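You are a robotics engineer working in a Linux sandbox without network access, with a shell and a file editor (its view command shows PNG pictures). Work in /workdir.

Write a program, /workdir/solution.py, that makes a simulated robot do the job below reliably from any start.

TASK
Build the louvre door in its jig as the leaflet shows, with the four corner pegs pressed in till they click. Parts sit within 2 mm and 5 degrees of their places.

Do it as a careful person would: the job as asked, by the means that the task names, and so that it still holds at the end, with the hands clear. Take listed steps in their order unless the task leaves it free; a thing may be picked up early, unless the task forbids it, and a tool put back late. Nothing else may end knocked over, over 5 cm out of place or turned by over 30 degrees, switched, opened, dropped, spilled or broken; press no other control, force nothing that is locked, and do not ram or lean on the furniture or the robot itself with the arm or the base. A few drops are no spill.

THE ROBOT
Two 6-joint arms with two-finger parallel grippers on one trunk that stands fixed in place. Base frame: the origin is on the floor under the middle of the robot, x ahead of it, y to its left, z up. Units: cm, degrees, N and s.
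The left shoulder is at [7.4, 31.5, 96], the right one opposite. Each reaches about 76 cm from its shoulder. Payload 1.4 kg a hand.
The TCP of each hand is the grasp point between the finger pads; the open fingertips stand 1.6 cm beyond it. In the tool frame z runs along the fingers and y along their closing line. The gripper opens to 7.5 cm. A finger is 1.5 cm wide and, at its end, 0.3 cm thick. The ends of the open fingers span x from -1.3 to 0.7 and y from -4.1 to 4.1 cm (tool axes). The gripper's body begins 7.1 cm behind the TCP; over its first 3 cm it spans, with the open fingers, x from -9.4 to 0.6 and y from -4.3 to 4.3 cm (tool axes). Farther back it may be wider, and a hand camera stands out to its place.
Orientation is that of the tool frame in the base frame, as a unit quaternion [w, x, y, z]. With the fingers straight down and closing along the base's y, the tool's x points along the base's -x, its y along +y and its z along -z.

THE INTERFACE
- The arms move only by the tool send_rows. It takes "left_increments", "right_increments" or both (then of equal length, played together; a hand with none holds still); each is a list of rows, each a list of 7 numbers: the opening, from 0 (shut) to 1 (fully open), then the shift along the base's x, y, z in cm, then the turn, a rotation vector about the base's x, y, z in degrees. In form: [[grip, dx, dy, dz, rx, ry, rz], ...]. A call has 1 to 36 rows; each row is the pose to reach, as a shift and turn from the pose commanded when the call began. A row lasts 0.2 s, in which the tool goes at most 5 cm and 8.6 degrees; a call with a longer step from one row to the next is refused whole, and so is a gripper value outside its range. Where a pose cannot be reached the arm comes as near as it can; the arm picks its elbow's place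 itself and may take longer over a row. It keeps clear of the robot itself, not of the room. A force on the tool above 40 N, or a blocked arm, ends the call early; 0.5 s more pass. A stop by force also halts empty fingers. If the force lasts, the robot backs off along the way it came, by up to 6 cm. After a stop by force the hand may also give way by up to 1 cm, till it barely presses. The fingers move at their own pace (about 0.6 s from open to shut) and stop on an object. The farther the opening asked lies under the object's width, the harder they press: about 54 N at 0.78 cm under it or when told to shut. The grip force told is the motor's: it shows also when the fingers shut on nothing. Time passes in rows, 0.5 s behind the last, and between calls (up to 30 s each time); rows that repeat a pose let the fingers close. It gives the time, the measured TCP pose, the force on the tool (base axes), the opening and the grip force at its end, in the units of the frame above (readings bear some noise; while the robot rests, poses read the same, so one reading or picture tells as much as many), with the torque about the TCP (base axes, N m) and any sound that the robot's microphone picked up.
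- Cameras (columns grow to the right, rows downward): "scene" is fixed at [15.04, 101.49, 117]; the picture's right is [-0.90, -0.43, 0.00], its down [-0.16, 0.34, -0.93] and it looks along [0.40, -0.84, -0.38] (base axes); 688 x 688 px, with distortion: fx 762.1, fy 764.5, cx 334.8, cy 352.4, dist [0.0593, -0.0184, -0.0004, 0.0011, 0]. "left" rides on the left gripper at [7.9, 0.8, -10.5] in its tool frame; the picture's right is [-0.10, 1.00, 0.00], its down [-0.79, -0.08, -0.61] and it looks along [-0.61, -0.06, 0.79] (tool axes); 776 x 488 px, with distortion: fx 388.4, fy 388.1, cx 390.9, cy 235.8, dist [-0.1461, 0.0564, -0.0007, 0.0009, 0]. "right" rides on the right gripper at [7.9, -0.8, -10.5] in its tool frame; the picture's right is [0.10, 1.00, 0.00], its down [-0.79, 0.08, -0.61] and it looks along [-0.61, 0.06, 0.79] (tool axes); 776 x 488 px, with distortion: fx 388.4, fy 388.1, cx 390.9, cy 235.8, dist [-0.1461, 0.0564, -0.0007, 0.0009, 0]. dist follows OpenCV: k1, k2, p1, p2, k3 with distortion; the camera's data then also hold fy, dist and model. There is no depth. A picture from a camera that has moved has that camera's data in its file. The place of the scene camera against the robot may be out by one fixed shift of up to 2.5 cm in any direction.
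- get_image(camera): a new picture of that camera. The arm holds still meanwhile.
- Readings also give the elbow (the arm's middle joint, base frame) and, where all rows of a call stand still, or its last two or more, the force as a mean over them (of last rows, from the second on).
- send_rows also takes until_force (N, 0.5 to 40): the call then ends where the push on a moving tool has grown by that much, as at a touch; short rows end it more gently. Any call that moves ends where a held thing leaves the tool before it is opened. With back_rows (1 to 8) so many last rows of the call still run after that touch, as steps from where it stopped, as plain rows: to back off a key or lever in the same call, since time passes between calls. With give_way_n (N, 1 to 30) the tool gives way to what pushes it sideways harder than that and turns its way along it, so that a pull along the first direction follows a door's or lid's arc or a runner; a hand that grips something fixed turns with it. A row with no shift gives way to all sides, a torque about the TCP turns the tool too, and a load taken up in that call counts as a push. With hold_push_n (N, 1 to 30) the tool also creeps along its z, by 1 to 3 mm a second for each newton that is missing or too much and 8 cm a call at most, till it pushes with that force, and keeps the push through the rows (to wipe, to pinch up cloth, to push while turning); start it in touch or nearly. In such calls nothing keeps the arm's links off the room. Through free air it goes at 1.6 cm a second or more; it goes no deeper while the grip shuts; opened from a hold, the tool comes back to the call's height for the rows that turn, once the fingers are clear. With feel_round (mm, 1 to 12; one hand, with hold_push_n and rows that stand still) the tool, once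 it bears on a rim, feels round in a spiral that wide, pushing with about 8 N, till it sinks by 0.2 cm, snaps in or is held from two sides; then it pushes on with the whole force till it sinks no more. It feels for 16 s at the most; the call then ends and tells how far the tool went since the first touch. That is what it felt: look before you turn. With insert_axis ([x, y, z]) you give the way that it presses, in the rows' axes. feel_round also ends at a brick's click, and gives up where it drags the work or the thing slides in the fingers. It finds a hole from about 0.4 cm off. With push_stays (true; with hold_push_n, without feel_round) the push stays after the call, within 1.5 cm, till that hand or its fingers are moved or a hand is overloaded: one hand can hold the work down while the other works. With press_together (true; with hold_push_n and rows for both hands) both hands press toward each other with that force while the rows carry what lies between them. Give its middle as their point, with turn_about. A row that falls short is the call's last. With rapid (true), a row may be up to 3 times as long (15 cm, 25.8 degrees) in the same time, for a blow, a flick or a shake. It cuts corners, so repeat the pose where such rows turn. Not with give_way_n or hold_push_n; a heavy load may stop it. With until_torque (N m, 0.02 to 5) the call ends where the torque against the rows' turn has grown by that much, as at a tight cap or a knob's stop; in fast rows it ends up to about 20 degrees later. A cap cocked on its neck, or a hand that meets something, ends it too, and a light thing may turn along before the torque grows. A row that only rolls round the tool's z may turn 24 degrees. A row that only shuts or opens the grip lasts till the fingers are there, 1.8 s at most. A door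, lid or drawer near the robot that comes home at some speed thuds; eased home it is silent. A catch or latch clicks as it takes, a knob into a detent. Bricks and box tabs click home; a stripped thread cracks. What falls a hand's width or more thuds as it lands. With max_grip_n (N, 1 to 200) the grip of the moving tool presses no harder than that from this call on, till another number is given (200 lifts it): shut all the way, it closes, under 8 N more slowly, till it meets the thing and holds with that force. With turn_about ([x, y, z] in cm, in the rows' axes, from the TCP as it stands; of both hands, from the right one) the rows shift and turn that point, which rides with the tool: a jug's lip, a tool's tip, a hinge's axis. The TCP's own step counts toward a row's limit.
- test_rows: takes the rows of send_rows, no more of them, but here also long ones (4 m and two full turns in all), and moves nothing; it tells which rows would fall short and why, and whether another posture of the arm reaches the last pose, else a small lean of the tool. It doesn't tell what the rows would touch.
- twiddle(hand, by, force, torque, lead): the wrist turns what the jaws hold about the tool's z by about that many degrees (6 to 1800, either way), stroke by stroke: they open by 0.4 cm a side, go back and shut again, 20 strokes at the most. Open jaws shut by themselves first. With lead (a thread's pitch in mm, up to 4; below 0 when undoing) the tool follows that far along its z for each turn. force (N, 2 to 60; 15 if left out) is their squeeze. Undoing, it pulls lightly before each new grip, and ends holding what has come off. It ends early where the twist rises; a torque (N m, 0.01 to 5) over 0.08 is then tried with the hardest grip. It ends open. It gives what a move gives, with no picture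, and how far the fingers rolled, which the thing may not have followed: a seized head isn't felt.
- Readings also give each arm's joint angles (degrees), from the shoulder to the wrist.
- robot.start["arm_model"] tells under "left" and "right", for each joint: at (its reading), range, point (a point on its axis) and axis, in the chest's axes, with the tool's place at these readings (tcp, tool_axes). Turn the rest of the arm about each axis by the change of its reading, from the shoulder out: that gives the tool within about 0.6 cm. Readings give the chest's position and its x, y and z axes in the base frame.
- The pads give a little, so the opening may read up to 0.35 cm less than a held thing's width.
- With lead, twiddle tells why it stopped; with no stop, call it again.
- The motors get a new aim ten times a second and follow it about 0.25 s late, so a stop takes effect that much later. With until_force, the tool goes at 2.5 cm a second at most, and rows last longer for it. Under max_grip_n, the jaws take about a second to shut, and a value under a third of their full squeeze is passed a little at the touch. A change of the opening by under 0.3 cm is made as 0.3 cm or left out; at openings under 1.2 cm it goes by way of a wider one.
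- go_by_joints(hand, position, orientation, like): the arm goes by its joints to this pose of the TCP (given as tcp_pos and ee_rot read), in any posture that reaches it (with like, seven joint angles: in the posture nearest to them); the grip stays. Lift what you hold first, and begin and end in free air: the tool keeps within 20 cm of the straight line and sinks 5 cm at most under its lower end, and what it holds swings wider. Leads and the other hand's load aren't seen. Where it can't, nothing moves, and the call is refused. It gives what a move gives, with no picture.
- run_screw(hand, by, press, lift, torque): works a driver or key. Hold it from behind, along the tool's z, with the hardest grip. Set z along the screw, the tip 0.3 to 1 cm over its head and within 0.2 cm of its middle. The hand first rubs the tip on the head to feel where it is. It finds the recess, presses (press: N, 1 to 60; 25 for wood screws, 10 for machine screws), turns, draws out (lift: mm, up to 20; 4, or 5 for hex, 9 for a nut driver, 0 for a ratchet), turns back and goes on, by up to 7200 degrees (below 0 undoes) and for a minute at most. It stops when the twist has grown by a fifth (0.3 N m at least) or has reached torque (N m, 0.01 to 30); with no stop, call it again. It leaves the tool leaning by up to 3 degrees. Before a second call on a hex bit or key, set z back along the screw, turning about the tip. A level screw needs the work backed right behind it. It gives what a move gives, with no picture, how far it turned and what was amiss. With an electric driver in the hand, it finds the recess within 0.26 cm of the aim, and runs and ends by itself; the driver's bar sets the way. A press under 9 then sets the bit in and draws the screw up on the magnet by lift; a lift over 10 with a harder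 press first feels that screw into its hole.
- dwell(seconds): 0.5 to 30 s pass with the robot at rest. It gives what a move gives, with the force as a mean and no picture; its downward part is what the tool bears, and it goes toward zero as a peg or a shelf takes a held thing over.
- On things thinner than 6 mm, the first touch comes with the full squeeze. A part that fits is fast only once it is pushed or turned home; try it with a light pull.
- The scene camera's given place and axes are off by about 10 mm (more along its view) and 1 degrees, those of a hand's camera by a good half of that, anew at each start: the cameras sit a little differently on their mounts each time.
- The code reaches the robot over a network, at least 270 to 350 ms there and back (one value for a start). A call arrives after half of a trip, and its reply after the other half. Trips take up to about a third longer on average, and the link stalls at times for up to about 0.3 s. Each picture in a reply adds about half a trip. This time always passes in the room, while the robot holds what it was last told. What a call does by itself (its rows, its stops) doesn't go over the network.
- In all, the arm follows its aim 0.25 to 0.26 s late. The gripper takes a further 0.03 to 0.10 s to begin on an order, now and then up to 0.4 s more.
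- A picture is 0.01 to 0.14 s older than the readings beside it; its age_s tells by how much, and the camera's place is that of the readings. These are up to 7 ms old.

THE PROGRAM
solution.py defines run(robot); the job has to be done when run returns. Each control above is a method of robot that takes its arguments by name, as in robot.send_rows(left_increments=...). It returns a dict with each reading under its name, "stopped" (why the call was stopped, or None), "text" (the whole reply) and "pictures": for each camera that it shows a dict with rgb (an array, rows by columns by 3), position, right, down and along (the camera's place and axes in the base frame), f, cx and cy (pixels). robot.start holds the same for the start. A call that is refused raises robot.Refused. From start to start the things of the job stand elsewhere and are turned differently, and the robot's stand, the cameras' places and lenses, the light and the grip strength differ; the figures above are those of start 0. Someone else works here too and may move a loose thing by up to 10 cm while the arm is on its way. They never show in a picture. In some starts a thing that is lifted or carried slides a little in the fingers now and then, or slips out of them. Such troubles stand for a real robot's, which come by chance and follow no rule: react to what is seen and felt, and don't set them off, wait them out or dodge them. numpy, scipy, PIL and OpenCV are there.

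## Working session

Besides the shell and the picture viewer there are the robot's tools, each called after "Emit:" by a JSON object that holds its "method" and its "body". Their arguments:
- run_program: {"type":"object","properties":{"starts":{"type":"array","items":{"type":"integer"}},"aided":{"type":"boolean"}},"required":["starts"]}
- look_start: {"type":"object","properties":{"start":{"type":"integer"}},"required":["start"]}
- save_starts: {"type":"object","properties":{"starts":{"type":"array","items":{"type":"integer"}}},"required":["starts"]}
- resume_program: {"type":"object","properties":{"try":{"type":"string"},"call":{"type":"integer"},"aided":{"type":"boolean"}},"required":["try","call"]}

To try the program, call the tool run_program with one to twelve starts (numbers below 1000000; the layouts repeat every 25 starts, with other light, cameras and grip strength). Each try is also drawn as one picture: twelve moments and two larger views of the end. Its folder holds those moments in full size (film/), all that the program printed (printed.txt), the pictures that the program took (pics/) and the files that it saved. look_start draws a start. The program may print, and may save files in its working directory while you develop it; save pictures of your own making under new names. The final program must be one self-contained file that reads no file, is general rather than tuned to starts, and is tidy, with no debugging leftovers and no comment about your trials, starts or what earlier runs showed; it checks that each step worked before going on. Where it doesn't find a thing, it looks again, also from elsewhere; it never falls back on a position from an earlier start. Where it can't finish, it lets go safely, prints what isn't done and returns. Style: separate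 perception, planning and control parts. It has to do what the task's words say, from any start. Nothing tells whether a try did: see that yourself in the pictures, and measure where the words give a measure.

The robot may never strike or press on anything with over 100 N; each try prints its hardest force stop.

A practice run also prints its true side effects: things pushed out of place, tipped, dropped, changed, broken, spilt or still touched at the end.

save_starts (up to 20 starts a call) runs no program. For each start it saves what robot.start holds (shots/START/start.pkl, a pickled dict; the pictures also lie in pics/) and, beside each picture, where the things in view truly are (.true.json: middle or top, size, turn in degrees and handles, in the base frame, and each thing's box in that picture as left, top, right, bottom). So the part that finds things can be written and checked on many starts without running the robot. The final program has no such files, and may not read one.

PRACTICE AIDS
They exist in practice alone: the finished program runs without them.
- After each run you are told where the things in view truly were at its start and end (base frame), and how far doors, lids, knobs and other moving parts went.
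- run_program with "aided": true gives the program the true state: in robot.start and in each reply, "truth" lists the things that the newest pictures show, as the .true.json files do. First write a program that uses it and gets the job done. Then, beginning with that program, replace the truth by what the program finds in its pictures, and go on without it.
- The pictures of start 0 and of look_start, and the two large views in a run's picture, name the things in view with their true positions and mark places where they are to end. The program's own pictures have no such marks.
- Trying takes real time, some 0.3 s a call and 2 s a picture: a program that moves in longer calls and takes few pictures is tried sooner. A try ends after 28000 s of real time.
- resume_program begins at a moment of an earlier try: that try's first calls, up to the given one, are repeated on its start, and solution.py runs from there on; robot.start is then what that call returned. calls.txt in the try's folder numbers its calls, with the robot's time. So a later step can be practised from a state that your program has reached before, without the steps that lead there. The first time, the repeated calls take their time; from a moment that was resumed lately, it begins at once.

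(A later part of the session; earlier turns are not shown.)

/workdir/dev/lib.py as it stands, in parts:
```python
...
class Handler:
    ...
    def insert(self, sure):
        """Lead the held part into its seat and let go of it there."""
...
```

```bash
cd /workdir && cat src/i_scout.py src/j_handler.py src/k_job.py; cat dev/hooks.py dev/x8.py
```

```text
# ======================================================================================
# Control: both arms, and looking round with them
# ======================================================================================

class Rig:
    """The two arms over the bench; only one of them works at a time."""

    def __init__(self, robot):
        self.scene = Scene(Calibration())
        self.arms = {hand: Arm(robot, hand, self.scene.calibration) for hand in HANDS}
        self.busy = set(HANDS)

    def carried(self, hand):
        load = self.scene.load
        return load.points if load and load.hand == hand else None

    def go(self, hand, tool, opening=NARROW):
        """Bring a hand to this pose, with the other one out of the way."""
        self.park(OTHER[hand])
        self.busy.add(hand)
        self.arms[hand].travel(tool, self.scene.obstacles(), self.carried(hand), opening)
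        return self.arms[hand]

    def park(self, hand):
        if hand in self.busy:
            tool = shift(26, 48 * SIDE[hand], 96) @ pointing(20 * SIDE[hand], 10)
            self.arms[hand].travel(tool, self.scene.obstacles(), self.carried(hand), NARROW)
            self.busy.remove(hand)

    def look_at(self, hand, target, distance, yaw, pitch=0.0, roll=0.0):
        obstacles = self.scene.obstacles()
        for tool in viewpoints(target, distance, yaw, pitch, roll):
            if tool[2, 3] > 85 and joint_room(backward(hand, tool)) > 0 and self.arms[hand].reaches(tool) \
                    and clearance(tool, NARROW, obstacles, self.carried(hand)) > 2.5:
                return self.go(hand, tool).look()
        raise Trouble("no place to look from")


# How each kind of part is laid out for the job: the kinds that look alike, their rolls, the heights of their tops.
LAID_OUT = {
    "right": [((RAIL, LEFT_STILE, RIGHT_STILE), (0,), (77.7, 76.8)), ((TRAY,), (0,), (75.9,)), ((PEG,), (0,), (75.4,))],
    "left": [((STRIP,), (0, 180, 40, -40), (76.9, 76, 75)), ((SLAT,), (0,), (77.7,))],
}
# Where to look for them: the place from the jig, the distance, yaw and pitch.
STATIONS = {
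    "right": ((-15, -22, 34, 0), (0, -22, 34, 0), (14, -22, 34, 0, 10), (14, -45, 34, 0, 10),
              (0, -45, 34, 0), (-15, -45, 34, 0), (0, -36, 32, 80), (0, -22, 28, 80, 10)),
    "left": ((-10, 32, 34, 0), (6, 32, 34, 0), (0, 44, 32, -80), (0, 25, 30, -80)),
}


class Scout:
    """Finds things by looking round with the hands' cameras."""

    def __init__(self, rig):
        self.rig, self.scene = rig, rig.scene
        self.first_jig = None

    def calibrate(self):
        """Find the cameras on the hands, the jig, and the errors of both arms."""
        for hand, arm in self.rig.arms.items():
            wide = (arm.robot.start["pictures"][hand], arm.width)
            self.rig.park(hand)
            arm.find_camera([wide, (arm.look().picture, arm.width)])
        self.find_jig()
        self.scene.keep_off_leaflet()
        for hand in ("right", "left"):
            side = SIDE[hand]
            for x, y, distance, yaw, pitch, roll in ((-4, 0, 30, -25, 10, 0), (-5, 4, 27, -90, 10, -20), (4, 4, 25, -85, 20, 30),
                                                     (-3, 0, 26, 10, 30, 0), (-8, 6, 24, 40, -5, 0)):
                target = self.scene.jig[:3, 3] + (x, y * side, 0)
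                view = self.rig.look_at(hand, target, distance, yaw * side, pitch, roll * side)
                jig = self.scene.sight_jig(view)
                if jig is None:
                    self.find_jig(hand)
                else:
                    self.scene.weigh_corners(view, jig)
        if self.scene.red_at_foot < 0:
            self.scene.calibration.state[-1] += 180
        self.first_jig = self.scene.jig

    def find_jig(self, hand=None):
        """Look for the jig from high up: with this hand where it last was, then all over the bench's middle."""
        places = [(hand, *self.scene.jig[:2, 3] - (3, 0))] if hand else []
        for by, x, y in places + [("right", 44, 2), ("left", 40, 10), ("right", 32, -10), ("left", 52, 20), ("right", 52, -15)]:
            view = self.rig.look_at(by, (x, y, JIG_FLOOR), 36, -25 * SIDE[by], 5)
            if self.scene.find_jig(view, [self.scene.jig] if hand else []) is not None:
                return
        raise Trouble("the jig was not found")

    def pictures(self, hand, stations):
        views = []
        for x, y, *how in stations:
            with contextlib.suppress(Trouble):
                views.append(self.rig.look_at(hand, (max(x, 26), y, 76), *how))
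        return views

    def survey(self, hand):
        """Note the parts that lie on this hand's side of the jig."""
        x0, y0 = self.first_jig[:2, 3]
        views = self.pictures(hand, [(x0 + x, y0 + y, *how) for x, y, *how in STATIONS[hand]])
        for kinds, rolls, heights in LAID_OUT[hand]:
            self.scene.discover(views, kinds, rolls, heights)

    def search(self, kind, near):
        """Look for a part of this kind round the place where it last was; it may lie in any way, on anything."""
        x, y = near[:2]
        hand = HANDS[int(y < 0)]
        for stations in (((0, 0, 30, 0), (0, 0, 28, -70 * SIDE[hand], 10), (0, 0, 24, -30 * SIDE[hand], 15)),
                         ((-9, 9, 30, 0), (9, 9, 30, 0), (9, -9, 30, 0), (-9, -9, 30, 0), (0, 0, 36, 20 * SIDE[hand]))):
            views = self.pictures(hand, [(x + dx, y + dy, *how) for dx, dy, *how in stations])
            if self.scene.discover_stray(views, kind):
                return


# ======================================================================================
# Control: taking, laying down, inserting and pressing parts, and shifting the jig
# ======================================================================================

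HOVER = 4.5


class Lost(Trouble):
    """A part is not where it should be."""

    def __init__(self, kind, near):
        super().__init__(f"a {kind.name} was lost")
        self.kind, self.near = kind, near


class Handler:
    def __init__(self, rig, scout):
        self.rig, self.scout, self.scene = rig, scout, rig.scene

    def pick(self, plan):
        """Take the part and lift it; from then on plan.held is its pose in the tool frame."""
        scene, part, kind = self.scene, plan.part, plan.part.kind
        arm = self.rig.go(plan.hand, shift(z=HOVER) @ part.pose @ inverse(plan.held), plan.opening)
        view = arm.look()
        fit = scene.follow(part, [view], scene.obstacles(part))
        scene.parts.remove(part)
        LOG(f"    part v{view.number}", fit and (fit.count, round(fit.share, 2), to_twist(inverse(part.pose) @ fit.pose)))  # dev
        if fit is None or fit.share < kind.least_share:
            raise Lost(kind, part.pose[:3, 3])
        part.pose, tool = fit.pose, fit.pose @ inverse(plan.held)
        above = shift(z=kind.grip_depth + 0.5) @ tool
        arm.move(above)
        arm.settle(above, tolerance=0.18)
        if kind is PEG:
            arm.move(shift(z=-0.45) @ tool, step=0.5)
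        else:
            arm.move(tool, step=0.8)
            arm.settle(tool, tolerance=0.2, tries=2)
        LOG("    at grip", to_twist(inverse(tool) @ arm.tool))  # dev
        plan.held = centred(kind, inverse(arm.tool) @ fit.pose)
        if plan.roll and kind is SLAT:
            arm.grip(0, max_grip_n=4)
            LOG(f"    light width {arm.width:.2f}")  # dev
            arm.move(shift(z=1.6) @ tool, step=0.4)
        arm.grip(0, max_grip_n=200)
        if abs(arm.width - plan.width + 0.12) > 0.3:
            LOG(f"    width {arm.width:.2f}")  # dev
            arm.grip(max(plan.opening, arm.width + 0.6))
            arm.move(shift(z=HOVER) @ tool)
            raise Lost(kind, part.pose[:3, 3])
        scene.load = plan
        arm.move(shift(z=HOVER) @ tool, step=1.2)
        self.look_at_load(fresh=True)

    def check_load(self):
        load = self.scene.load
        arm = self.rig.arms[load.hand]
        if arm.width < load.width - 0.4:
            self.scene.load = None
            raise Lost(load.part.kind, (arm.tool @ load.held)[:3, 3])

    def look_at_load(self, fresh=False):
        self.check_load()
        view = self.rig.arms[self.scene.load.hand].look()
        self.scene.sight_load(view, fresh)
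        return view

    def sight_target(self, sure):
        """Look at the held part and at the door; gives the picture and the jig's pose as it shows it."""
        view = self.look_at_load()
        jig = self.scene.sight_jig(view, 0.5 if sure else 0.7)
        if jig is None:
            self.scout.find_jig(view.hand)
            raise Trouble("the jig had to be found anew")
        return view, jig

    def release(self, away):
        """Ease off, open and draw back this way."""
        load, self.scene.load = self.scene.load, None
        arm = self.rig.arms[load.hand]
        tool = arm.tool
        arm.move(tool)
        arm.grip(load.width + (0.6 if load.part.kind is SLAT else 1.2))
        arm.move(shift(*away * HOVER) @ tool, step=1.0)
        return arm.look()

    def lay_down(self, place):
        """Put the held part down with this pose, and see how it has come to lie."""
        load, kind = self.scene.load, self.scene.load.part.kind
        arm = self.rig.go(load.hand, shift(z=HOVER) @ place @ inverse(load.held))
        self.look_at_load()
        arm.move(shift(z=-0.35) @ place @ inverse(load.held), step=0.7)
        self.check_load()
        view = self.release(UP)
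        part = Part(kind, place, carry_spread(spread(0.4, 0.8, 0.04, 0.5, 0.5, 1 + 10 / kind.size[0]), pose(matrix=place[:3, :3].T @ level(place)[:3, :3])))
        fit = self.scene.follow(part, [view], self.scene.obstacles())
        LOG(f"    laid v{view.number}", fit and (fit.count, round(fit.share, 2), to_twist(inverse(place) @ fit.pose)))  # dev
        if fit is None:
            raise Lost(kind, place[:3, 3])
        self.scene.parts.append(part)

    def relay(self, sure):
        """Lay the held part on the jig's panel."""
        load = self.scene.load
        self.rig.go(load.hand, shift(z=HOVER) @ self.scene.jig @ load.target @ inverse(load.held))
        self.lay_down(self.sight_target(sure)[1] @ load.target)

    def insert(self, sure):
        """Lead the held part into its seat and let go of it there."""
        scene, load = self.scene, self.scene.load
        seat, kind = load.seat, load.part.kind

        def home():
            return seat.turned_like(seat.pose, load.target)

        def stations(jig):
            return jig @ seat.stations(home() @ inverse(load.held))

        def off():  # dev
            t, p = jig @ home(), arm.tool @ load.held  # dev
            s = (jig @ seat.pose)[:3, :3]  # dev
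            return np.r_[s.T @ (p[:3, 3] - t[:3, 3]), s.T @ rotvec(p[:3, :3] @ t[:3, :3].T)]  # dev

        arm = self.rig.go(load.hand, shift(z=1.0) @ stations(scene.jig)[0])
        for attempt in range(3):
            view, jig = self.sight_target(sure)
            scene.sight_guides(view, jig, seat)
            above, *onward = stations(jig)
            arm.move(above, step=0.8)
            arm.settle(above, apply(load.held, kind.corners), tolerance=0.15)
            LOG("   above  ", off())  # dev
            for tool in onward:
                if not arm.move(tool, step=0.4):
                    break
                LOG("   station", off())  # dev
            self.check_load()
            if seat.height_of(inverse(jig) @ arm.tool @ load.held) < 0.42:
                seat.taken = home()
                return self.release(jig[:3, :3] @ seat.way_out)
            arm.look()  # dev
            arm.move(shift(*jig[:3, :3] @ seat.way_out * 1.5) @ arm.tool, step=0.8)
            arm.move(shift(z=1.0) @ above, step=0.8)
        raise Trouble(f"the {seat.name} does not go in")

    def press(self, point, overshoot):
        """Press on a point of the door with the shut fingertips, till it clicks; gives a picture from there."""
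        scene = self.scene
        hand, tool = next(press_poses(scene, point), (None, None))
        if hand is None:
            raise Trouble("the place to press on is out of reach")
        arm = self.rig.go(hand, shift(z=3) @ scene.jig @ tool, opening=0)
        jig = scene.sight_jig(arm.look())
        if jig is None:
            self.scout.find_jig(hand)
            raise Trouble("the jig had to be found anew")
        tool = jig @ tool
        arm.move(shift(z=0.7) @ tool)
        arm.settle(shift(z=0.7) @ tool)
        for depth in np.arange(1.5, overshoot + 0.1, 0.7):
            moved = arm.move(shift(z=-depth) @ tool, step=0.5)
            LOG("   press", round(depth, 1), apply(inverse(jig) @ arm.tool, (0, 0, 1.6)) - point, arm.reply[f"{hand}_contact_force"])  # dev
            if not moved or "snap" in arm.reply.get("heard", ""):
                break
        clicked = "snap" in arm.reply.get("heard", "")
        arm.move(shift(z=3) @ tool, step=1.0)
        return arm.look(), clicked

    def shift_jig(self, goal, tolerance=1.0):
        """Slide the jig on its mat, stroke by stroke."""
        scene = self.scene
        for _ in range(7):
            LOG("   jig", scene.jig[:2, 3], round(heading(scene.jig), 1), "miss", round(jig_miss(scene.jig, goal), 1))  # dev
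            if jig_miss(scene.jig, goal) < tolerance:
                return
            hand, tool, opening, end = plan_haul(scene, goal, [hand for hand in HANDS if self.rig.carried(hand) is None])
            arm = self.rig.go(hand, shift(z=HOVER) @ scene.jig @ tool, opening)
            jig = scene.sight_jig(arm.look())
            if jig is not None:
                arm.move(shift(z=2) @ jig @ tool)
                arm.settle(shift(z=2) @ jig @ tool)
                arm.move(jig @ tool, step=0.8)
                arm.settle(jig @ tool, tolerance=0.2, tries=2)
                arm.grip(0, max_grip_n=200)
                held = inverse(arm.tool) @ jig
                arm.haul(end @ inverse(jig @ tool) @ arm.tool)
                scene.calibration.forget_jig(arm.tool @ held)
                arm.grip(opening)
                arm.move(shift(z=HOVER) @ arm.tool, step=1.0)
            self.scout.find_jig(hand)


# ======================================================================================
# The job
# ======================================================================================

class Job:
    def __init__(self, robot):
        self.rig = Rig(robot)
        self.scene, self.scout = self.rig.scene, Scout(self.rig)
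        self.handler = Handler(self.rig, self.scout)

    def keep_jig_in_reach(self, seat):
        goal = working_place(self.scene, self.scout.first_jig, seat)
        if jig_miss(self.scene.jig, goal) > 1.6:
            self.handler.shift_jig(goal)

    def fetch(self, seat):
        """Take up a part for this seat."""
        if not self.scene.known(seat.kind):
            self.scout.survey("left" if seat.kind in (SLAT, STRIP) else "right")
        plan = plan_next(self.scene, seat)
        if plan is None:
            raise Trouble(f"there is no {seat.kind.name} in reach")
        LOG("==", seat.name, plan.hand, "cost", round(plan.cost, 1), "to seat" if plan.seat else "to rest", plan.part.pose[:3, 3], "roll", plan.roll, "held", plan.held[:3, 3], plan.held[:3, 0])  # dev
        self.handler.pick(plan)

    def inspect(self, seat, view):
        """See how the part in this seat sits; one that has gone astray counts as loose again."""
        scene, kind = self.scene, seat.kind
        for again in (False, True):
            if again:
                view = self.rig.look_at(view.hand, (scene.jig @ seat.pose)[:3, 3], 20 if kind is PEG else 26, -40 * SIDE[view.hand], 15)
            fit = scene.sight_in_seat(view, seat)
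            LOG(f"  RESULT {seat.name} v{view.number}", fit and (fit.count, round(fit.share, 2), to_twist(inverse(seat.turned_like(seat.nominal, fit.pose)) @ fit.pose), round(seat.height_of(fit.pose), 2)))  # dev
            if fit is not None and seat.height_of(fit.pose) < (0.45 if kind is SLAT and not again else 0.25):
                seat.taken = fit.pose if kind in (PEG, SLAT) else level(fit.pose, seat.nominal[2, 3])
                return
        seat.taken = None
        if fit is None:
            raise Lost(kind, (scene.jig @ seat.pose)[:3, 3])
        scene.parts.append(Part(kind, scene.jig @ fit.pose, fit.cov))
        raise Trouble(f"the {seat.name} does not sit right")

    def advance(self, seat, sure):
        """Do the next thing that this seat needs."""
        self.keep_jig_in_reach(seat)
        if seat.taken is None:
            if self.scene.load is None:
                self.fetch(seat)
            if self.scene.load.seat is None:
                return self.handler.relay(sure)
            self.inspect(seat, self.handler.insert(sure))
            seat.done = seat.kind is not PEG
        else:
            view, clicked = self.handler.press(seat.taken[:3, 3] + (0, 0, PegShape.HALF), 7.5)
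            self.inspect(seat, view)
            seat.done = clicked or seat.taken[2, 3] < 2.1

    def fill(self, seat):
        """Work on this seat till its part is home; what goes wrong is cleared up and tried anew."""
        troubles = 0
        for _ in range(14):
            try:
                try:
                    self.advance(seat, sure=troubles > 0)
                except Trouble:
                    if self.scene.load:
                        self.handler.check_load()
                    raise
            except Lost as lost:
                LOG("LOST", lost, lost.near)  # dev
                self.scout.search(lost.kind, lost.near)
            except Trouble as trouble:
                LOG("TROUBLE", trouble)  # dev
                troubles += 1
                if troubles > 4:
                    raise
            if seat.done:
                return
        raise Trouble(f"the {seat.name} is not in")

    def build(self):
        if self.scout.first_jig is None:  # dev
            self.scout.calibrate()
            for hand in ("right", "left"):
                self.scout.survey(hand)
        for seat in self.scene.seats:
            if seat.done: continue  # dev
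            checkpoint(self)  # dev
            self.fill(seat)

    def finish(self):
        for hand in HANDS:
            self.rig.park(hand)


# ---- development hooks
import pickle, time
np.set_printoptions(precision=2, suppress=True, linewidth=200)
class Counter:
    def __init__(s, robot): s._r=robot; s.n=0; s.t=0
    def __getattr__(s, k):
        f=getattr(s._r,k)
        if k in('start','Refused'): return f
        def g(**kw):
            s.n+=1; r=f(**kw); s.t=r.get('time',s.t)
            if r.get('stopped'): LOG('   STOP',s.n,r['stopped'][:150])
            for key in r:
                if 'heard' in key or 'reach' in key: LOG('   NOTE',s.n,key,r[key])
            return r
        return g
VIEWS=[0]
_look=Arm.look
def look(self):
    v=_look(self); v.number=VIEWS[0]; VIEWS[0]+=1
    d={k:x for k,x in v.picture.items() if k!='rgb'}
    d['png']=cv2.imencode('.png',v.rgb)[1]
    pickle.dump(dict(pic=d,tool=v.tool,mount=v.mount,opening=self.width,hand=v.hand,reading=v.reading,call=self.robot.n,cal=(self.calibration.state.copy(),self.calibration.cov.copy())),open(f'v{v.number:03d}.pkl','wb'))
    return v
Arm.look=look
LOGF=open('log.txt','w'); ROBOT=[None]
def LOG(*a): print(f'[{ROBOT[0].n}]',*a,file=LOGF,flush=True)
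_ci=Counter.__init__
def ci(s,robot): _ci(s,robot); ROBOT[0]=s
Counter.__init__=ci
KINDS={k.name:k for k in (LEFT_STILE,RIGHT_STILE,RAIL,PEG,SLAT,STRIP,TRAY)}
class _P(pickle.Pickler):
    def persistent_id(s,o):
        if isinstance(o,Kind): return ('kind',o.name)
        if isinstance(o,Counter): return ('robot',)
        if isinstance(o,type) and o.__name__ in globals() and globals()[o.__name__] is o and o.__module__==Job.__module__: return ('cls',o.__name__)
        if isinstance(o,dict) and 'pictures' in o and 'text' in o: return ('reply',)
        if isinstance(o,list) and any(o is v for v in LEAD_IN.values()): return ('lead',[k for k,v in LEAD_IN.items() if v is o][0])
    def reducer_override(s,o):
        if type(o).__module__==Job.__module__ and not isinstance(o,type) and hasattr(o,'__dict__') and not callable(o): return (object.__new__,(type(o),),o.__dict__)
        return NotImplemented
def checkpoint(job):
    _P(open(f'ck{ROBOT[0].n}.pkl','wb')).dump(job); LOG('CHECKPOINT')
def restore(robot,path):
    class U(pickle.Unpickler):
        def persistent_load(s,i): return {'kind':lambda:KINDS[i[1]],'robot':lambda:robot,'cls':lambda:globals()[i[1]],'reply':lambda:None,'lead':lambda:LEAD_IN[i[1]]}[i[0]]()
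    job=U(open(path,'rb')).load(); robot.n=int(path.split('ck')[-1][:-4]); return job
def refresh(job):
    for new,old in zip(itertools.chain(*leaflet_steps()),job.scene.seats):
        old.lead_in=new.lead_in; old.nominal=new.nominal
def run(robot):
    robot=Counter(robot); job=Job(robot)
    try: job.build()
    except Trouble as t: LOG('FAILED',t); print('FAILED',t)
    checkpoint(job); job.finish()
```

```bash
cd /workdir && cat dev/ed.py dev/lg.sh dev/tools.py dev/t32.py; ls dev; ls runs | tail -8; cat summ.py
```

```text
def edit(p,*pairs):
    p='/workdir/'+p; s=open(p).read()
    for a,b in pairs:
        assert s.count(a)==1,(p,a,s.count(a))
        s=s.replace(a,b)
    open(p,'w').write(s)
def block(p,start,end,new):
    """replace from the start marker up to (not including) the end marker"""
    p='/workdir/'+p; s=open(p).read(); assert s.count(start)==1,(start,s.count(start)); i=s.index(start); j=s.index(end,i+1) if end else len(s)
    open(p,'w').write(s[:i]+new+s[j:])
#!/bin/bash
# brief log: lg.sh RUN START [from call] [to call] [extra pattern to hide]
awk -v a=${3:-0} -v b=${4:-99999} '{n=substr($1,2)+0; if(n>=a&&n<=b) print}' /workdir/runs/$(printf %03d $1)_start$2/log.txt | grep -v "${5:-station\|above\|at grip\|door v\|CHECK\|held v\|found slat\|found cover\|found rail\|stile \[}" | sed 's/np.float64//g; s/array//g; s/  */ /g' | cut -c1-170
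import sys,pickle,glob,json,time
sys.path.insert(0,'/workdir/dev')
from lib import *
import lib
from mont import mont
np.set_printoptions(precision=2,suppress=True,linewidth=200)
def q2R(q): return Rotation.from_quat([q[1],q[2],q[3],q[0]]).as_matrix()
def start(s): return pickle.load(open(f'/workdir/shots/{s}/start.pkl','rb'))
def given_mount(st,h): return inverse(pose(st[h+'_tcp_pos'],q2R(st[h+'_ee_rot'])))@picture_pose(st['pictures'][h])
def draw(v,shape,T,fit=None,z=1,im=None,others=None,gamma=1,col=(0,0,255)):
    if im is None:
        im=v.rgb if gamma==1 else (255*(v.rgb/255.)**gamma).astype(np.uint8)
        im=cv2.resize(im,None,fx=z,fy=z,interpolation=cv2.INTER_CUBIC)
    seen,pts,px,al=visible_edges(v,shape,T,others)
    hit=dict(zip(fit.seen,fit.hits)) if fit is not None else None
    for i,p,t,fr in zip(seen,(px+.5)*z-.5,al*max(2,z),v.free[v.indices(px)]):
        if not fr: continue
        c=col if hit is None or hit.get(i,False) else (255,0,255)
        cv2.line(im,tuple(((p-t)*16).astype(int)),tuple(((p+t)*16).astype(int)),c,1,cv2.LINE_AA,4)
    return im
def fit_params(items,P,keys,reach=3,iters=6,verbose=True):
    """items: dicts with view, build(P), pose, guess, cov, others."""
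    for it in range(iters):
        H=np.eye(len(keys))*2.;b=np.zeros(len(keys))
        for d in items:
            v=d['view'];S=d['build'](P)
            f=refine_pose(v,S,d['pose'],d['guess'],d['cov'],d.get('others'),(reach,)); d['pose']=T=f.pose; d['fit']=f
            seen,pts,px,al=visible_edges(v,S,T,d.get('others')); k=v.free[v.indices(px)]; seen,pts,px,al=seen[k],pts[k],px[k],al[k]
            if len(seen)<6: continue
            n,off,st=edge_peaks(v,px,al,reach); ap=np.sqrt(st)*np.exp(-.5*(off/(reach*.5))**2); j=ap.argmax(1); r=np.arange(len(j)); e=off[r,j]
            w=(ap[r,j]>1e-3)/(1+(e/(reach/3))**2)**2
            eye=(inverse(T)@v.camera)[:3,3]
            Jp=np.stack([((v.pixels(apply(T@from_twist(s),pts))-px)*n).sum(1) for s in np.eye(6)*.01],1)/.01
            Jm=np.stack([((v.pixels(apply(T,d['build']({**P,k:P[k]+.01}).edges(eye)[0][seen]))-px)*n).sum(1) for k in keys],1)/.01
            K0=np.linalg.inv(d['cov']); A=Jp.T@(Jp*w[:,None])+K0; B=Jp.T@(Jm*w[:,None]); K=np.linalg.solve(A,B)
            H+=Jm.T@(Jm*w[:,None])-B.T@K; b+=Jm.T@(w*e)-K.T@(Jp.T@(w*e)-K0@to_twist(inverse(d['guess'])@T))
        for k,x in zip(keys,np.linalg.solve(H,b)): P[k]+=float(x)
    if verbose: print({k:round(P[k],3) for k in keys},'share',np.mean([d['fit'].share for d in items]).round(2))

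def fit_groups(groups,P,keys,reach=3,iters=6,prior=2.):
    """groups: dicts with pose, guess, cov, looks=[(view, build, others)]"""
    n=len(keys)
    for it in range(iters):
        H=np.eye(n)*prior;b=np.zeros(n);back=[];res=[]
        for g in groups:
            T=g['pose'];K0=np.linalg.inv(g['cov']);A=K0.copy();B=np.zeros((6,n));a=-K0@to_twist(inverse(g['guess'])@T)
            for v,build,others in g['looks']:
                S=build(P); seen,pts,px,al=visible_edges(v,S,T,others); k=v.free[v.indices(px)]; seen,pts,px,al=seen[k],pts[k],px[k],al[k]
                if len(seen)<6: continue
                nn,off,st=edge_peaks(v,px,al,reach); ap=np.sqrt(st)*np.exp(-.5*(off/(reach*.5))**2); j=ap.argmax(1); r=np.arange(len(j)); e=off[r,j]
                ok=ap[r,j]>1e-3; w=ok/(1+(e/(reach/3))**2)**2; res.append(np.where(ok,e,9))
                eye=(inverse(T)@v.camera)[:3,3]
                Jp=np.stack([((v.pixels(apply(T@from_twist(s),pts))-px)*nn).sum(1) for s in np.eye(6)*.01],1)/.01
                Jm=np.stack([((v.pixels(apply(T,build({**P,k:P[k]+.01}).edges(eye)[0][seen]))-px)*nn).sum(1) for k in keys],1)/.01 if n else np.zeros((len(e),0))
                A+=Jp.T@(Jp*w[:,None]);B+=Jp.T@(Jm*w[:,None]);a+=Jp.T@(w*e);H+=Jm.T@(Jm*w[:,None]);b+=Jm.T@(w*e)
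            K=np.linalg.solve(A,B);H-=B.T@K;b-=K.T@a;back.append((np.linalg.solve(A,a),K))
        d=np.linalg.solve(H,b)
        for k,x in zip(keys,d): P[k]+=float(x)
        for g,(x,K) in zip(groups,back): g['pose']=g['pose']@from_twist(x-K@d)
    e=np.concatenate(res); sd=np.sqrt(np.diag(np.linalg.inv(H)))
    print(' '.join(f'{k}={P[k]:.3f}({s:.2f})' for k,s in zip(keys,sd)),'share',np.mean(np.abs(e)<1.3).round(2),'rms',np.sqrt(np.mean(e[np.abs(e)<1.3]**2)).round(2))
def rec(run,k): return pickle.load(open(glob.glob(f'/workdir/runs/{run:03d}_*')[0]+f'/p{k:03d}.pkl','rb'))
def read_tool(r):
    h=r['cam']; return pose(r['read'][h+'_tcp_pos'],q2R(r['read'][h+'_ee_rot']))
def true_mount(s,h):
    st=start(s); X=given_mount(st,h); c=carry_spread(spread(.3,.3,.8,.35,.35,.35),X)
    f=locate(View(st['pictures'][h],np.eye(4),X),finger_shape(h,st[h+'_gripper_width']),np.eye(4),c,searches=4)
    return inverse(f.pose)@X
def run_views(run,s,ks):
    M={h:true_mount(s,h) for h in HANDS}; out={}
    for k in ks:
        r=rec(run,k); h=r['cam']; out[k]=View(r['pic'],picture_pose(r['pic'])@inverse(given_mount(start(s),h)),M[h],r['read'][h+'_gripper_width'])
    return out
def truth(s):
    th={}
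    for c in ['scene','right','left']:
        for t in json.load(open(f'/workdir/shots/{s}/pics/000_{c}.true.json'))['things']: th[(t['name'],tuple(t['centre']))]=t
    return [t for k,t in sorted(th.items())]
def true_pose(t): return pose((*t['centre'][:2],t['foot_top_z'][0]),rot(z=t['yaw']+(90 if t['size'][1]>t['size'][0] else 0)))
def crop(v,box,z,gamma=1):
    x0,y0,x1,y1=box; return cv2.resize((255*(v.rgb[y0:y1,x0:x1]/255.)**gamma).astype(np.uint8),None,fx=z,fy=z,interpolation=cv2.INTER_CUBIC)
def rundir(run): return glob.glob(f"/workdir/runs/{run:03d}_*")[0] if isinstance(run,int) else f"/workdir/runs/{run[0]:03d}_start{run[1]}"
def load_view(run,k):
    d=pickle.load(open(rundir(run)+f'/v{k:03d}.pkl','rb')); p=dict(d['pic']); p['rgb']=cv2.imdecode(p.pop('png'),1)
    v=View(p,d['tool'],d['mount'],d['opening'],d['hand'],d['reading']); v.rec=d; v.number=k; return v
def save(name,ims,cols=2):
    h=max(i.shape[0] for i in ims); w=max(i.shape[1] for i in ims); rows=-(-len(ims)//cols); out=np.zeros((rows*h,cols*w,3),np.uint8)
    for k,i in enumerate(ims): out[k//cols*h:k//cols*h+i.shape[0],k%cols*w:k%cols*w+i.shape[1]]=i
    cv2.imwrite(name,out[...,::-1])
from tools import *
run=(int(sys.argv[1]),int(sys.argv[2])); ks=list(map(int,sys.argv[3:]))
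ims=[cv2.resize(load_view(run,k).rgb,None,fx=.66,fy=.66,interpolation=cv2.INTER_AREA) for k in ks]
for k,i in zip(ks,ims): cv2.putText(i,str(k),(5,20),0,.7,(255,0,255),2)
save('/tmp/a.png',ims,3)
a1.py
base0.py
build.sh
chk.py
ed.py
eng0.py
err.pkl
hooks.py
j.pkl
kin0.py
lg.sh
lib.py
mont.py
s.pkl
shp.py
t1.py
t10.py
t11.py
t12.py
t13.py
t14.py
t15.py
t16.py
t17.py
t18.py
t19.py
t2.py
t20.py
t21.py
t22.py
t23.py
t24.py
t25.py
t26.py
t27.py
t28.py
t29.py
t3.py
t30.py
t31.py
t32.py
t33.py
t4.py
t5.py
t6.py
t7.py
t8.py
t9.py
tools.py
v4.pkl
x1.py
x2.py
x3.py
x4.py
x5.py
x6.py
x7.py
x8.py
x9.py
019_start20
020_start20
021_start20
022_start38
022_start42
022_start45
022_start46
023_start45
import json,sys,pickle
for s in map(int,sys.argv[1:]):
    th={}
    for c in ['scene','right','left']:
        for t in json.load(open(f'shots/{s}/pics/000_{c}.true.json'))['things']:
            th[(t['name'],tuple(t['centre']))]=t
    d=pickle.load(open(f'shots/{s}/start.pkl','rb'))
    print('== start',s,'L',d['left_tcp_pos'],'R',d['right_tcp_pos'],'chest',d['chest position'], 'scene',d['pictures']['scene']['position'])
    sl=[t for k,t in sorted(th.items()) if t['name']=='louvre slat']
    for k,t in sorted(th.items()):
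        if t['name']=='louvre slat' and t is not sl[0] and t is not sl[-1]: continue
        print('  ',t['name'],t['centre'],t['size'],t['yaw'],t['tilt'],t['foot_top_z'],{a:b for a,b in t.items() if a not in('name','centre','size','yaw','tilt','foot_top_z','box')})
    print('   nslats',len(sl))
```

```bash
cd /workdir && dev/lg.sh 022 45 140 400 | cut -c1-170 | head -120
```

```text
awk: fatal: cannot open file `/workdir/runs/018_start45/log.txt' for reading: No such file or directory
```

```bash
cd /workdir && dev/lg.sh 22 45 140 400 | head -90; python3 -c "
import pickle,sys
sys.path.insert(0,'dev')
"; cat dev/t30.py | head -40
```

```text
[146] RESULT far rail v42 (54, 0.96, ([-0.03, -0.02, -0.08, 0.05, -0.02, 0.04]), (-0.07))
[146] == near rail right cost 0.4 to seat [ 37.3 -24.37 76.24] roll 0 held [-4.5 0. 1.3] [-1. -0. 0.]
[149] part v43 (92, 0.99, ([ 0.17, 0.04, 0.06, 0.04, -0.1 , 0.01]))
[170] RESULT near rail v46 (84, 1.0, ([-0.01, 0.04, -0.02, 0.04, -0.02, 0.06]), (-0.01))
[170] == far left peg right cost 8.3 to seat [ 37.65 -41.67 74.72] roll 0 held [-0.34 -0. 1.9 ] [ 0.71 -0. -0.71]
[172] part v47 (38, 0.64, ([-0.18, 0.36, 0.13, 0.33, 0.14, -0.03]))
[190] RESULT far left peg v50 (18, 0.56, ([-0.3 , 3.39, 19.04, 0.05, 0.59, -0.1 ]), (-0.3))
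[197] press 1.5 [ 0.45 0.27 -0.31] [0.3, 0.2, 4.2]
[198] press 2.2 [ 0.48 0.34 -0.52] [3.4, 1.3, 6.5]
[199] press 2.9 [ 0.48 0.35 -0.67] [0.6, 0.6, 9.1]
[200] press 3.6 [ 0.52 0.36 -0.76] [-0.9, -0.7, 10.8]
[201] press 4.3 [ 0.57 0.36 -0.82] [-0.3, -2.1, 11.8]
[202] press 5.0 [ 1. 0.47 -0.88] [0.8, -0.2, 12.6]
[203] press 5.7 [ 1.47 0.84 -1.89] [-2.7, -1.0, 12.3]
[204] press 6.4 [ 1.45 0.87 -1.94] [-3.2, -2.1, 13.8]
[205] press 7.1 [ 1.5 0.76 -1.99] [-3.6, -2.1, 16.8]
[207] RESULT far left peg v52 (27, 0.73, ([-1.22, 3.37, 19.1 , 0.05, 0.21, -0.89]), (-0.31))
[211] press 1.5 [0.47 0.3 0.17] [-0.2, 0.0, 5.8]
[212] press 2.2 [0.46 0.34 0.09] [-2.5, -1.0, 9.3]
[213] press 2.9 [0.41 0.43 0.01] [-0.3, -0.7, 12.6]
[214] press 3.6 [0.48 0.39 0.01] [-1.0, -0.8, 14.6]
[215] press 4.3 [ 0.5 0.43 -0.02] [-1.9, -3.7, 15.6]
[216] press 5.0 [ 0.94 0.68 -0.06] [-3.0, -1.5, 11.0]
[217] press 5.7 [ 1.33 0.97 -1.04] [-2.2, -1.6, 15.7]
[218] press 6.4 [ 1.34 0.96 -1.08] [-2.7, -2.8, 18.3]
[219] press 7.1 [ 1.34 1.01 -1.15] [-3.7, -3.5, 19.4]
[221] RESULT far left peg v54 (24, 0.69, ([-1.23, 3.37, 19.08, 0.05, 0.86, -1.61]), (-0.29))
[226] press 1.5 [0.44 0.34 0.15] [0.9, 0.9, 8.6]
[227] press 2.2 [0.43 0.34 0.11] [-2.7, -1.8, 9.8]
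[228] press 2.9 [0.44 0.36 0.07] [-1.5, 0.2, 12.0]
[229] press 3.6 [0.45 0.36 0.02] [-2.2, -2.3, 14.3]
[230] press 4.3 [ 0.47 0.39 -0.02] [-2.2, -1.9, 16.0]
[231] press 5.0 [ 0.64 0.55 -0.1 ] [-2.0, -2.3, 14.5]
[232] STOP 232 stopped in row 2 (right hand): the force on the tool passed its limit at 50 N (the readings are from after the stop); the commanded pose is now the me
[232] press 5.7 [ 1.46 1.14 -0.57] [0.7, 0.0, 1.2]
[234] RESULT far left peg v56 (23, 0.66, ([-1.26, 3.37, 19.07, 0.06, 1.63, -2.23]), (-0.26))
[242] press 1.5 [0.47 0.3 0.17] [0.8, -0.6, 8.0]
[243] press 2.2 [0.43 0.39 0.06] [-2.9, -2.2, 10.4]
[244] press 2.9 [0.51 0.34 0.05] [-1.5, -0.8, 10.9]
[245] press 3.6 [0.56 0.29 0.03] [1.1, 0.3, 12.5]
[246] press 4.3 [ 0.48 0.39 -0.06] [-4.4, -3.6, 14.0]
[247] press 5.0 [ 1.26 0.88 -0.98] [-2.1, -2.8, 14.1]
[248] press 5.7 [ 1.32 0.82 -1.03] [-4.4, -1.9, 14.5]
[249] press 6.4 [ 1.26 0.92 -1.06] [-4.6, -3.6, 16.3]
[250] press 7.1 [ 1.25 0.95 -1.1 ] [-5.8, -3.5, 17.8]
[252] RESULT far left peg v58 (23, 0.66, ([-1.36, 3.37, 19.07, 0.07, 1.84, -1.98]), (-0.28))
[256] press 1.5 [0.51 0.35 0.25] [0.9, 0.6, 7.8]
[257] press 2.2 [0.55 0.32 0.22] [0.5, 0.3, 8.6]
[258] press 2.9 [0.53 0.36 0.09] [-0.7, -1.8, 12.6]
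[259] press 3.6 [0.54 0.38 0.04] [-0.9, -2.0, 13.2]
[260] press 4.3 [ 0.55 0.37 -0. ] [-1.7, -2.1, 16.1]
[261] press 5.0 [ 0.58 0.37 -0.05] [-2.6, -2.6, 18.6]
[262] press 5.7 [ 1.27 0.9 -0.98] [-5.4, -2.8, 32.4]
[263] press 6.4 [ 1.3 0.93 -0.99] [-2.4, -2.2, 18.6]
[264] press 7.1 [ 1.32 0.91 -1.03] [-5.4, -2.8, 20.0]
[266] RESULT far left peg v60 (23, 0.66, ([-1.33, 3.38, 19.06, 0.07, 2.23, -2.03]), (-0.26))
[272] press 1.5 [0.34 0.18 0.12] [-0.7, 0.3, 8.2]
[273] press 2.2 [0.32 0.17 0.05] [0.5, -0.1, 11.1]
[274] press 2.9 [0.31 0.22 0.02] [0.1, -0.4, 13.3]
[275] press 3.6 [ 0.31 0.22 -0.01] [-1.0, -0.8, 14.6]
[276] press 4.3 [ 0.35 0.25 -0.07] [-2.0, -1.7, 17.0]
[277] NOTE 277 heard snap
[277] press 5.0 [ 0.51 0.33 -0.33] [-2.3, -2.5, 15.6]
[279] RESULT far left peg v62 (23, 0.7, ([-1.62, 3.37, 19.07, 0.06, 2.8 , -3.17]), (-0.24))
[279] == far right peg right cost 20.1 to rest [ 53.06 -30.28 75.38] roll 0 held [-0.08 0. 1.43] [-0.91 0. 0.42]
[281] part v63 (47, 0.81, ([ 0.09, -0.08, 0.13, -0.06, -0.06, -0. ]))
[296] laid v67 (51, 0.86, ([-0.03, 0.08, 0.05, 0. , -0.14, 0.27]))
[296] == far right peg left cost 10.0 to seat [44.95 9. 77.35] roll 0 held [-0.34 0. 1.9 ] [-0.71 0. 0.71]
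[299] part v68 (49, 0.83, ([-0.06, 0.04, 0.06, -0. , -0.02, 0.01]))
[320] RESULT far right peg v71 (19, 0.59, ([ 0.54, -12.48, -14.84, -0.15, 0.02, -0.61]), (-0.3))
[327] press 1.5 [ 0.08 0.05 -0.23] [1.0, -0.5, 7.3]
[328] press 2.2 [ 0.06 0.03 -0.26] [2.4, -0.6, 9.1]
[329] press 2.9 [ 0.1 0.01 -0.72] [1.0, 0.5, 8.7]
[330] press 3.6 [ 0.1 0.03 -1. ] [-0.2, -0.1, 9.4]
[331] NOTE 331 heard snap
[331] press 4.3 [ 0.17 0.02 -1.2 ] [-1.4, 0.2, 11.2]
[333] RESULT far right peg v73 (24, 0.67, ([ 1.57, -12.51, -14.84, -0.15, -0.09, -0.25]), (-0.33))
[333] TROUBLE there is no peg in reach
[333] TROUBLE there is no peg in reach
[333] TROUBLE there is no peg in reach
[333] TROUBLE there is no peg in reach
[333] TROUBLE there is no peg in reach
[333] FAILED there is no peg in reach
from tools import *
def scene(x,y,n=4,yaw=0):
    c=Calibration(); c.state[-3:]=x,y,yaw; s=Scene(c); s.keep_off_leaflet()
    for seat in s.seats[:n]: seat.taken=seat.nominal
    return s
def show(p): return p and f"{p.hand} {p.cost:.1f} {not p.seat and p.target[:2,3]} roll {p.roll} {p.held[:3,3]} {p.held[:3,0]}"
C=spread(*[.1]*6)
if __name__=='__main__':
  for x,y in ((43.3,14),(43.3,-1),(36.7,14)):
    s=scene(x,y); 
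    for px,py,yaw in ((45,y-40,20),(64,y-45,80),(19,y-40,100)):
      s.parts=[Part(PEG,shift(px,py,74.49)@turn(z=yaw),C)]
      for seat in s.steps[2][1:3]:
        t=time.time(); print(x,y,px,seat.name,show(plan_next(s,seat)),round(time.time()-t,1))
    for seat in s.steps[2]:
        h,t=next(press_poses(s,seat.pose[:3,3]+(0,0,.8))); print(seat.name,h,round(180-tilt(t)),round(heading(t)),end='; ')
    print()
    s=scene(x,y,2); s.parts=[Part(RAIL,shift(x+4,y-33,76.3),C)]
    for seat in s.steps[1]: t=time.time(); print(seat.name,show(plan_next(s,seat)),round(time.time()-t,1))
    s=scene(x,y,8)
    for px in (17,60,64.7,67.5):
        s.parts=[Part(SLAT,shift(px,y+28,76.4)@turn(z=90),C)]; t=time.time(); print(px,show(plan_next(s,s.steps[3][9])),round(time.time()-t,1))
    s=scene(x,y,18); s.parts=[Part(STRIP,shift(x+4,y+41,76.5),C)]
    for seat in s.steps[4]: print(seat.name,show(plan_next(s,seat)))
  for x,y,n,g in ((52.5,4,0,43.3),(47.5,14,0,43.3),(32.5,14,0,36.7),(43.3,4,20,50),(30,4,12,36.7)):
    s=scene(x,y,n); s.fixtures=CHEST; h,t,o,e=plan_haul(s,shift(g,y,76.6),HANDS); print(x,y,n,h,t[:3,3],round(180-tilt(t)),o,e[:3,3]-(s.jig@t)[:3,3])
```

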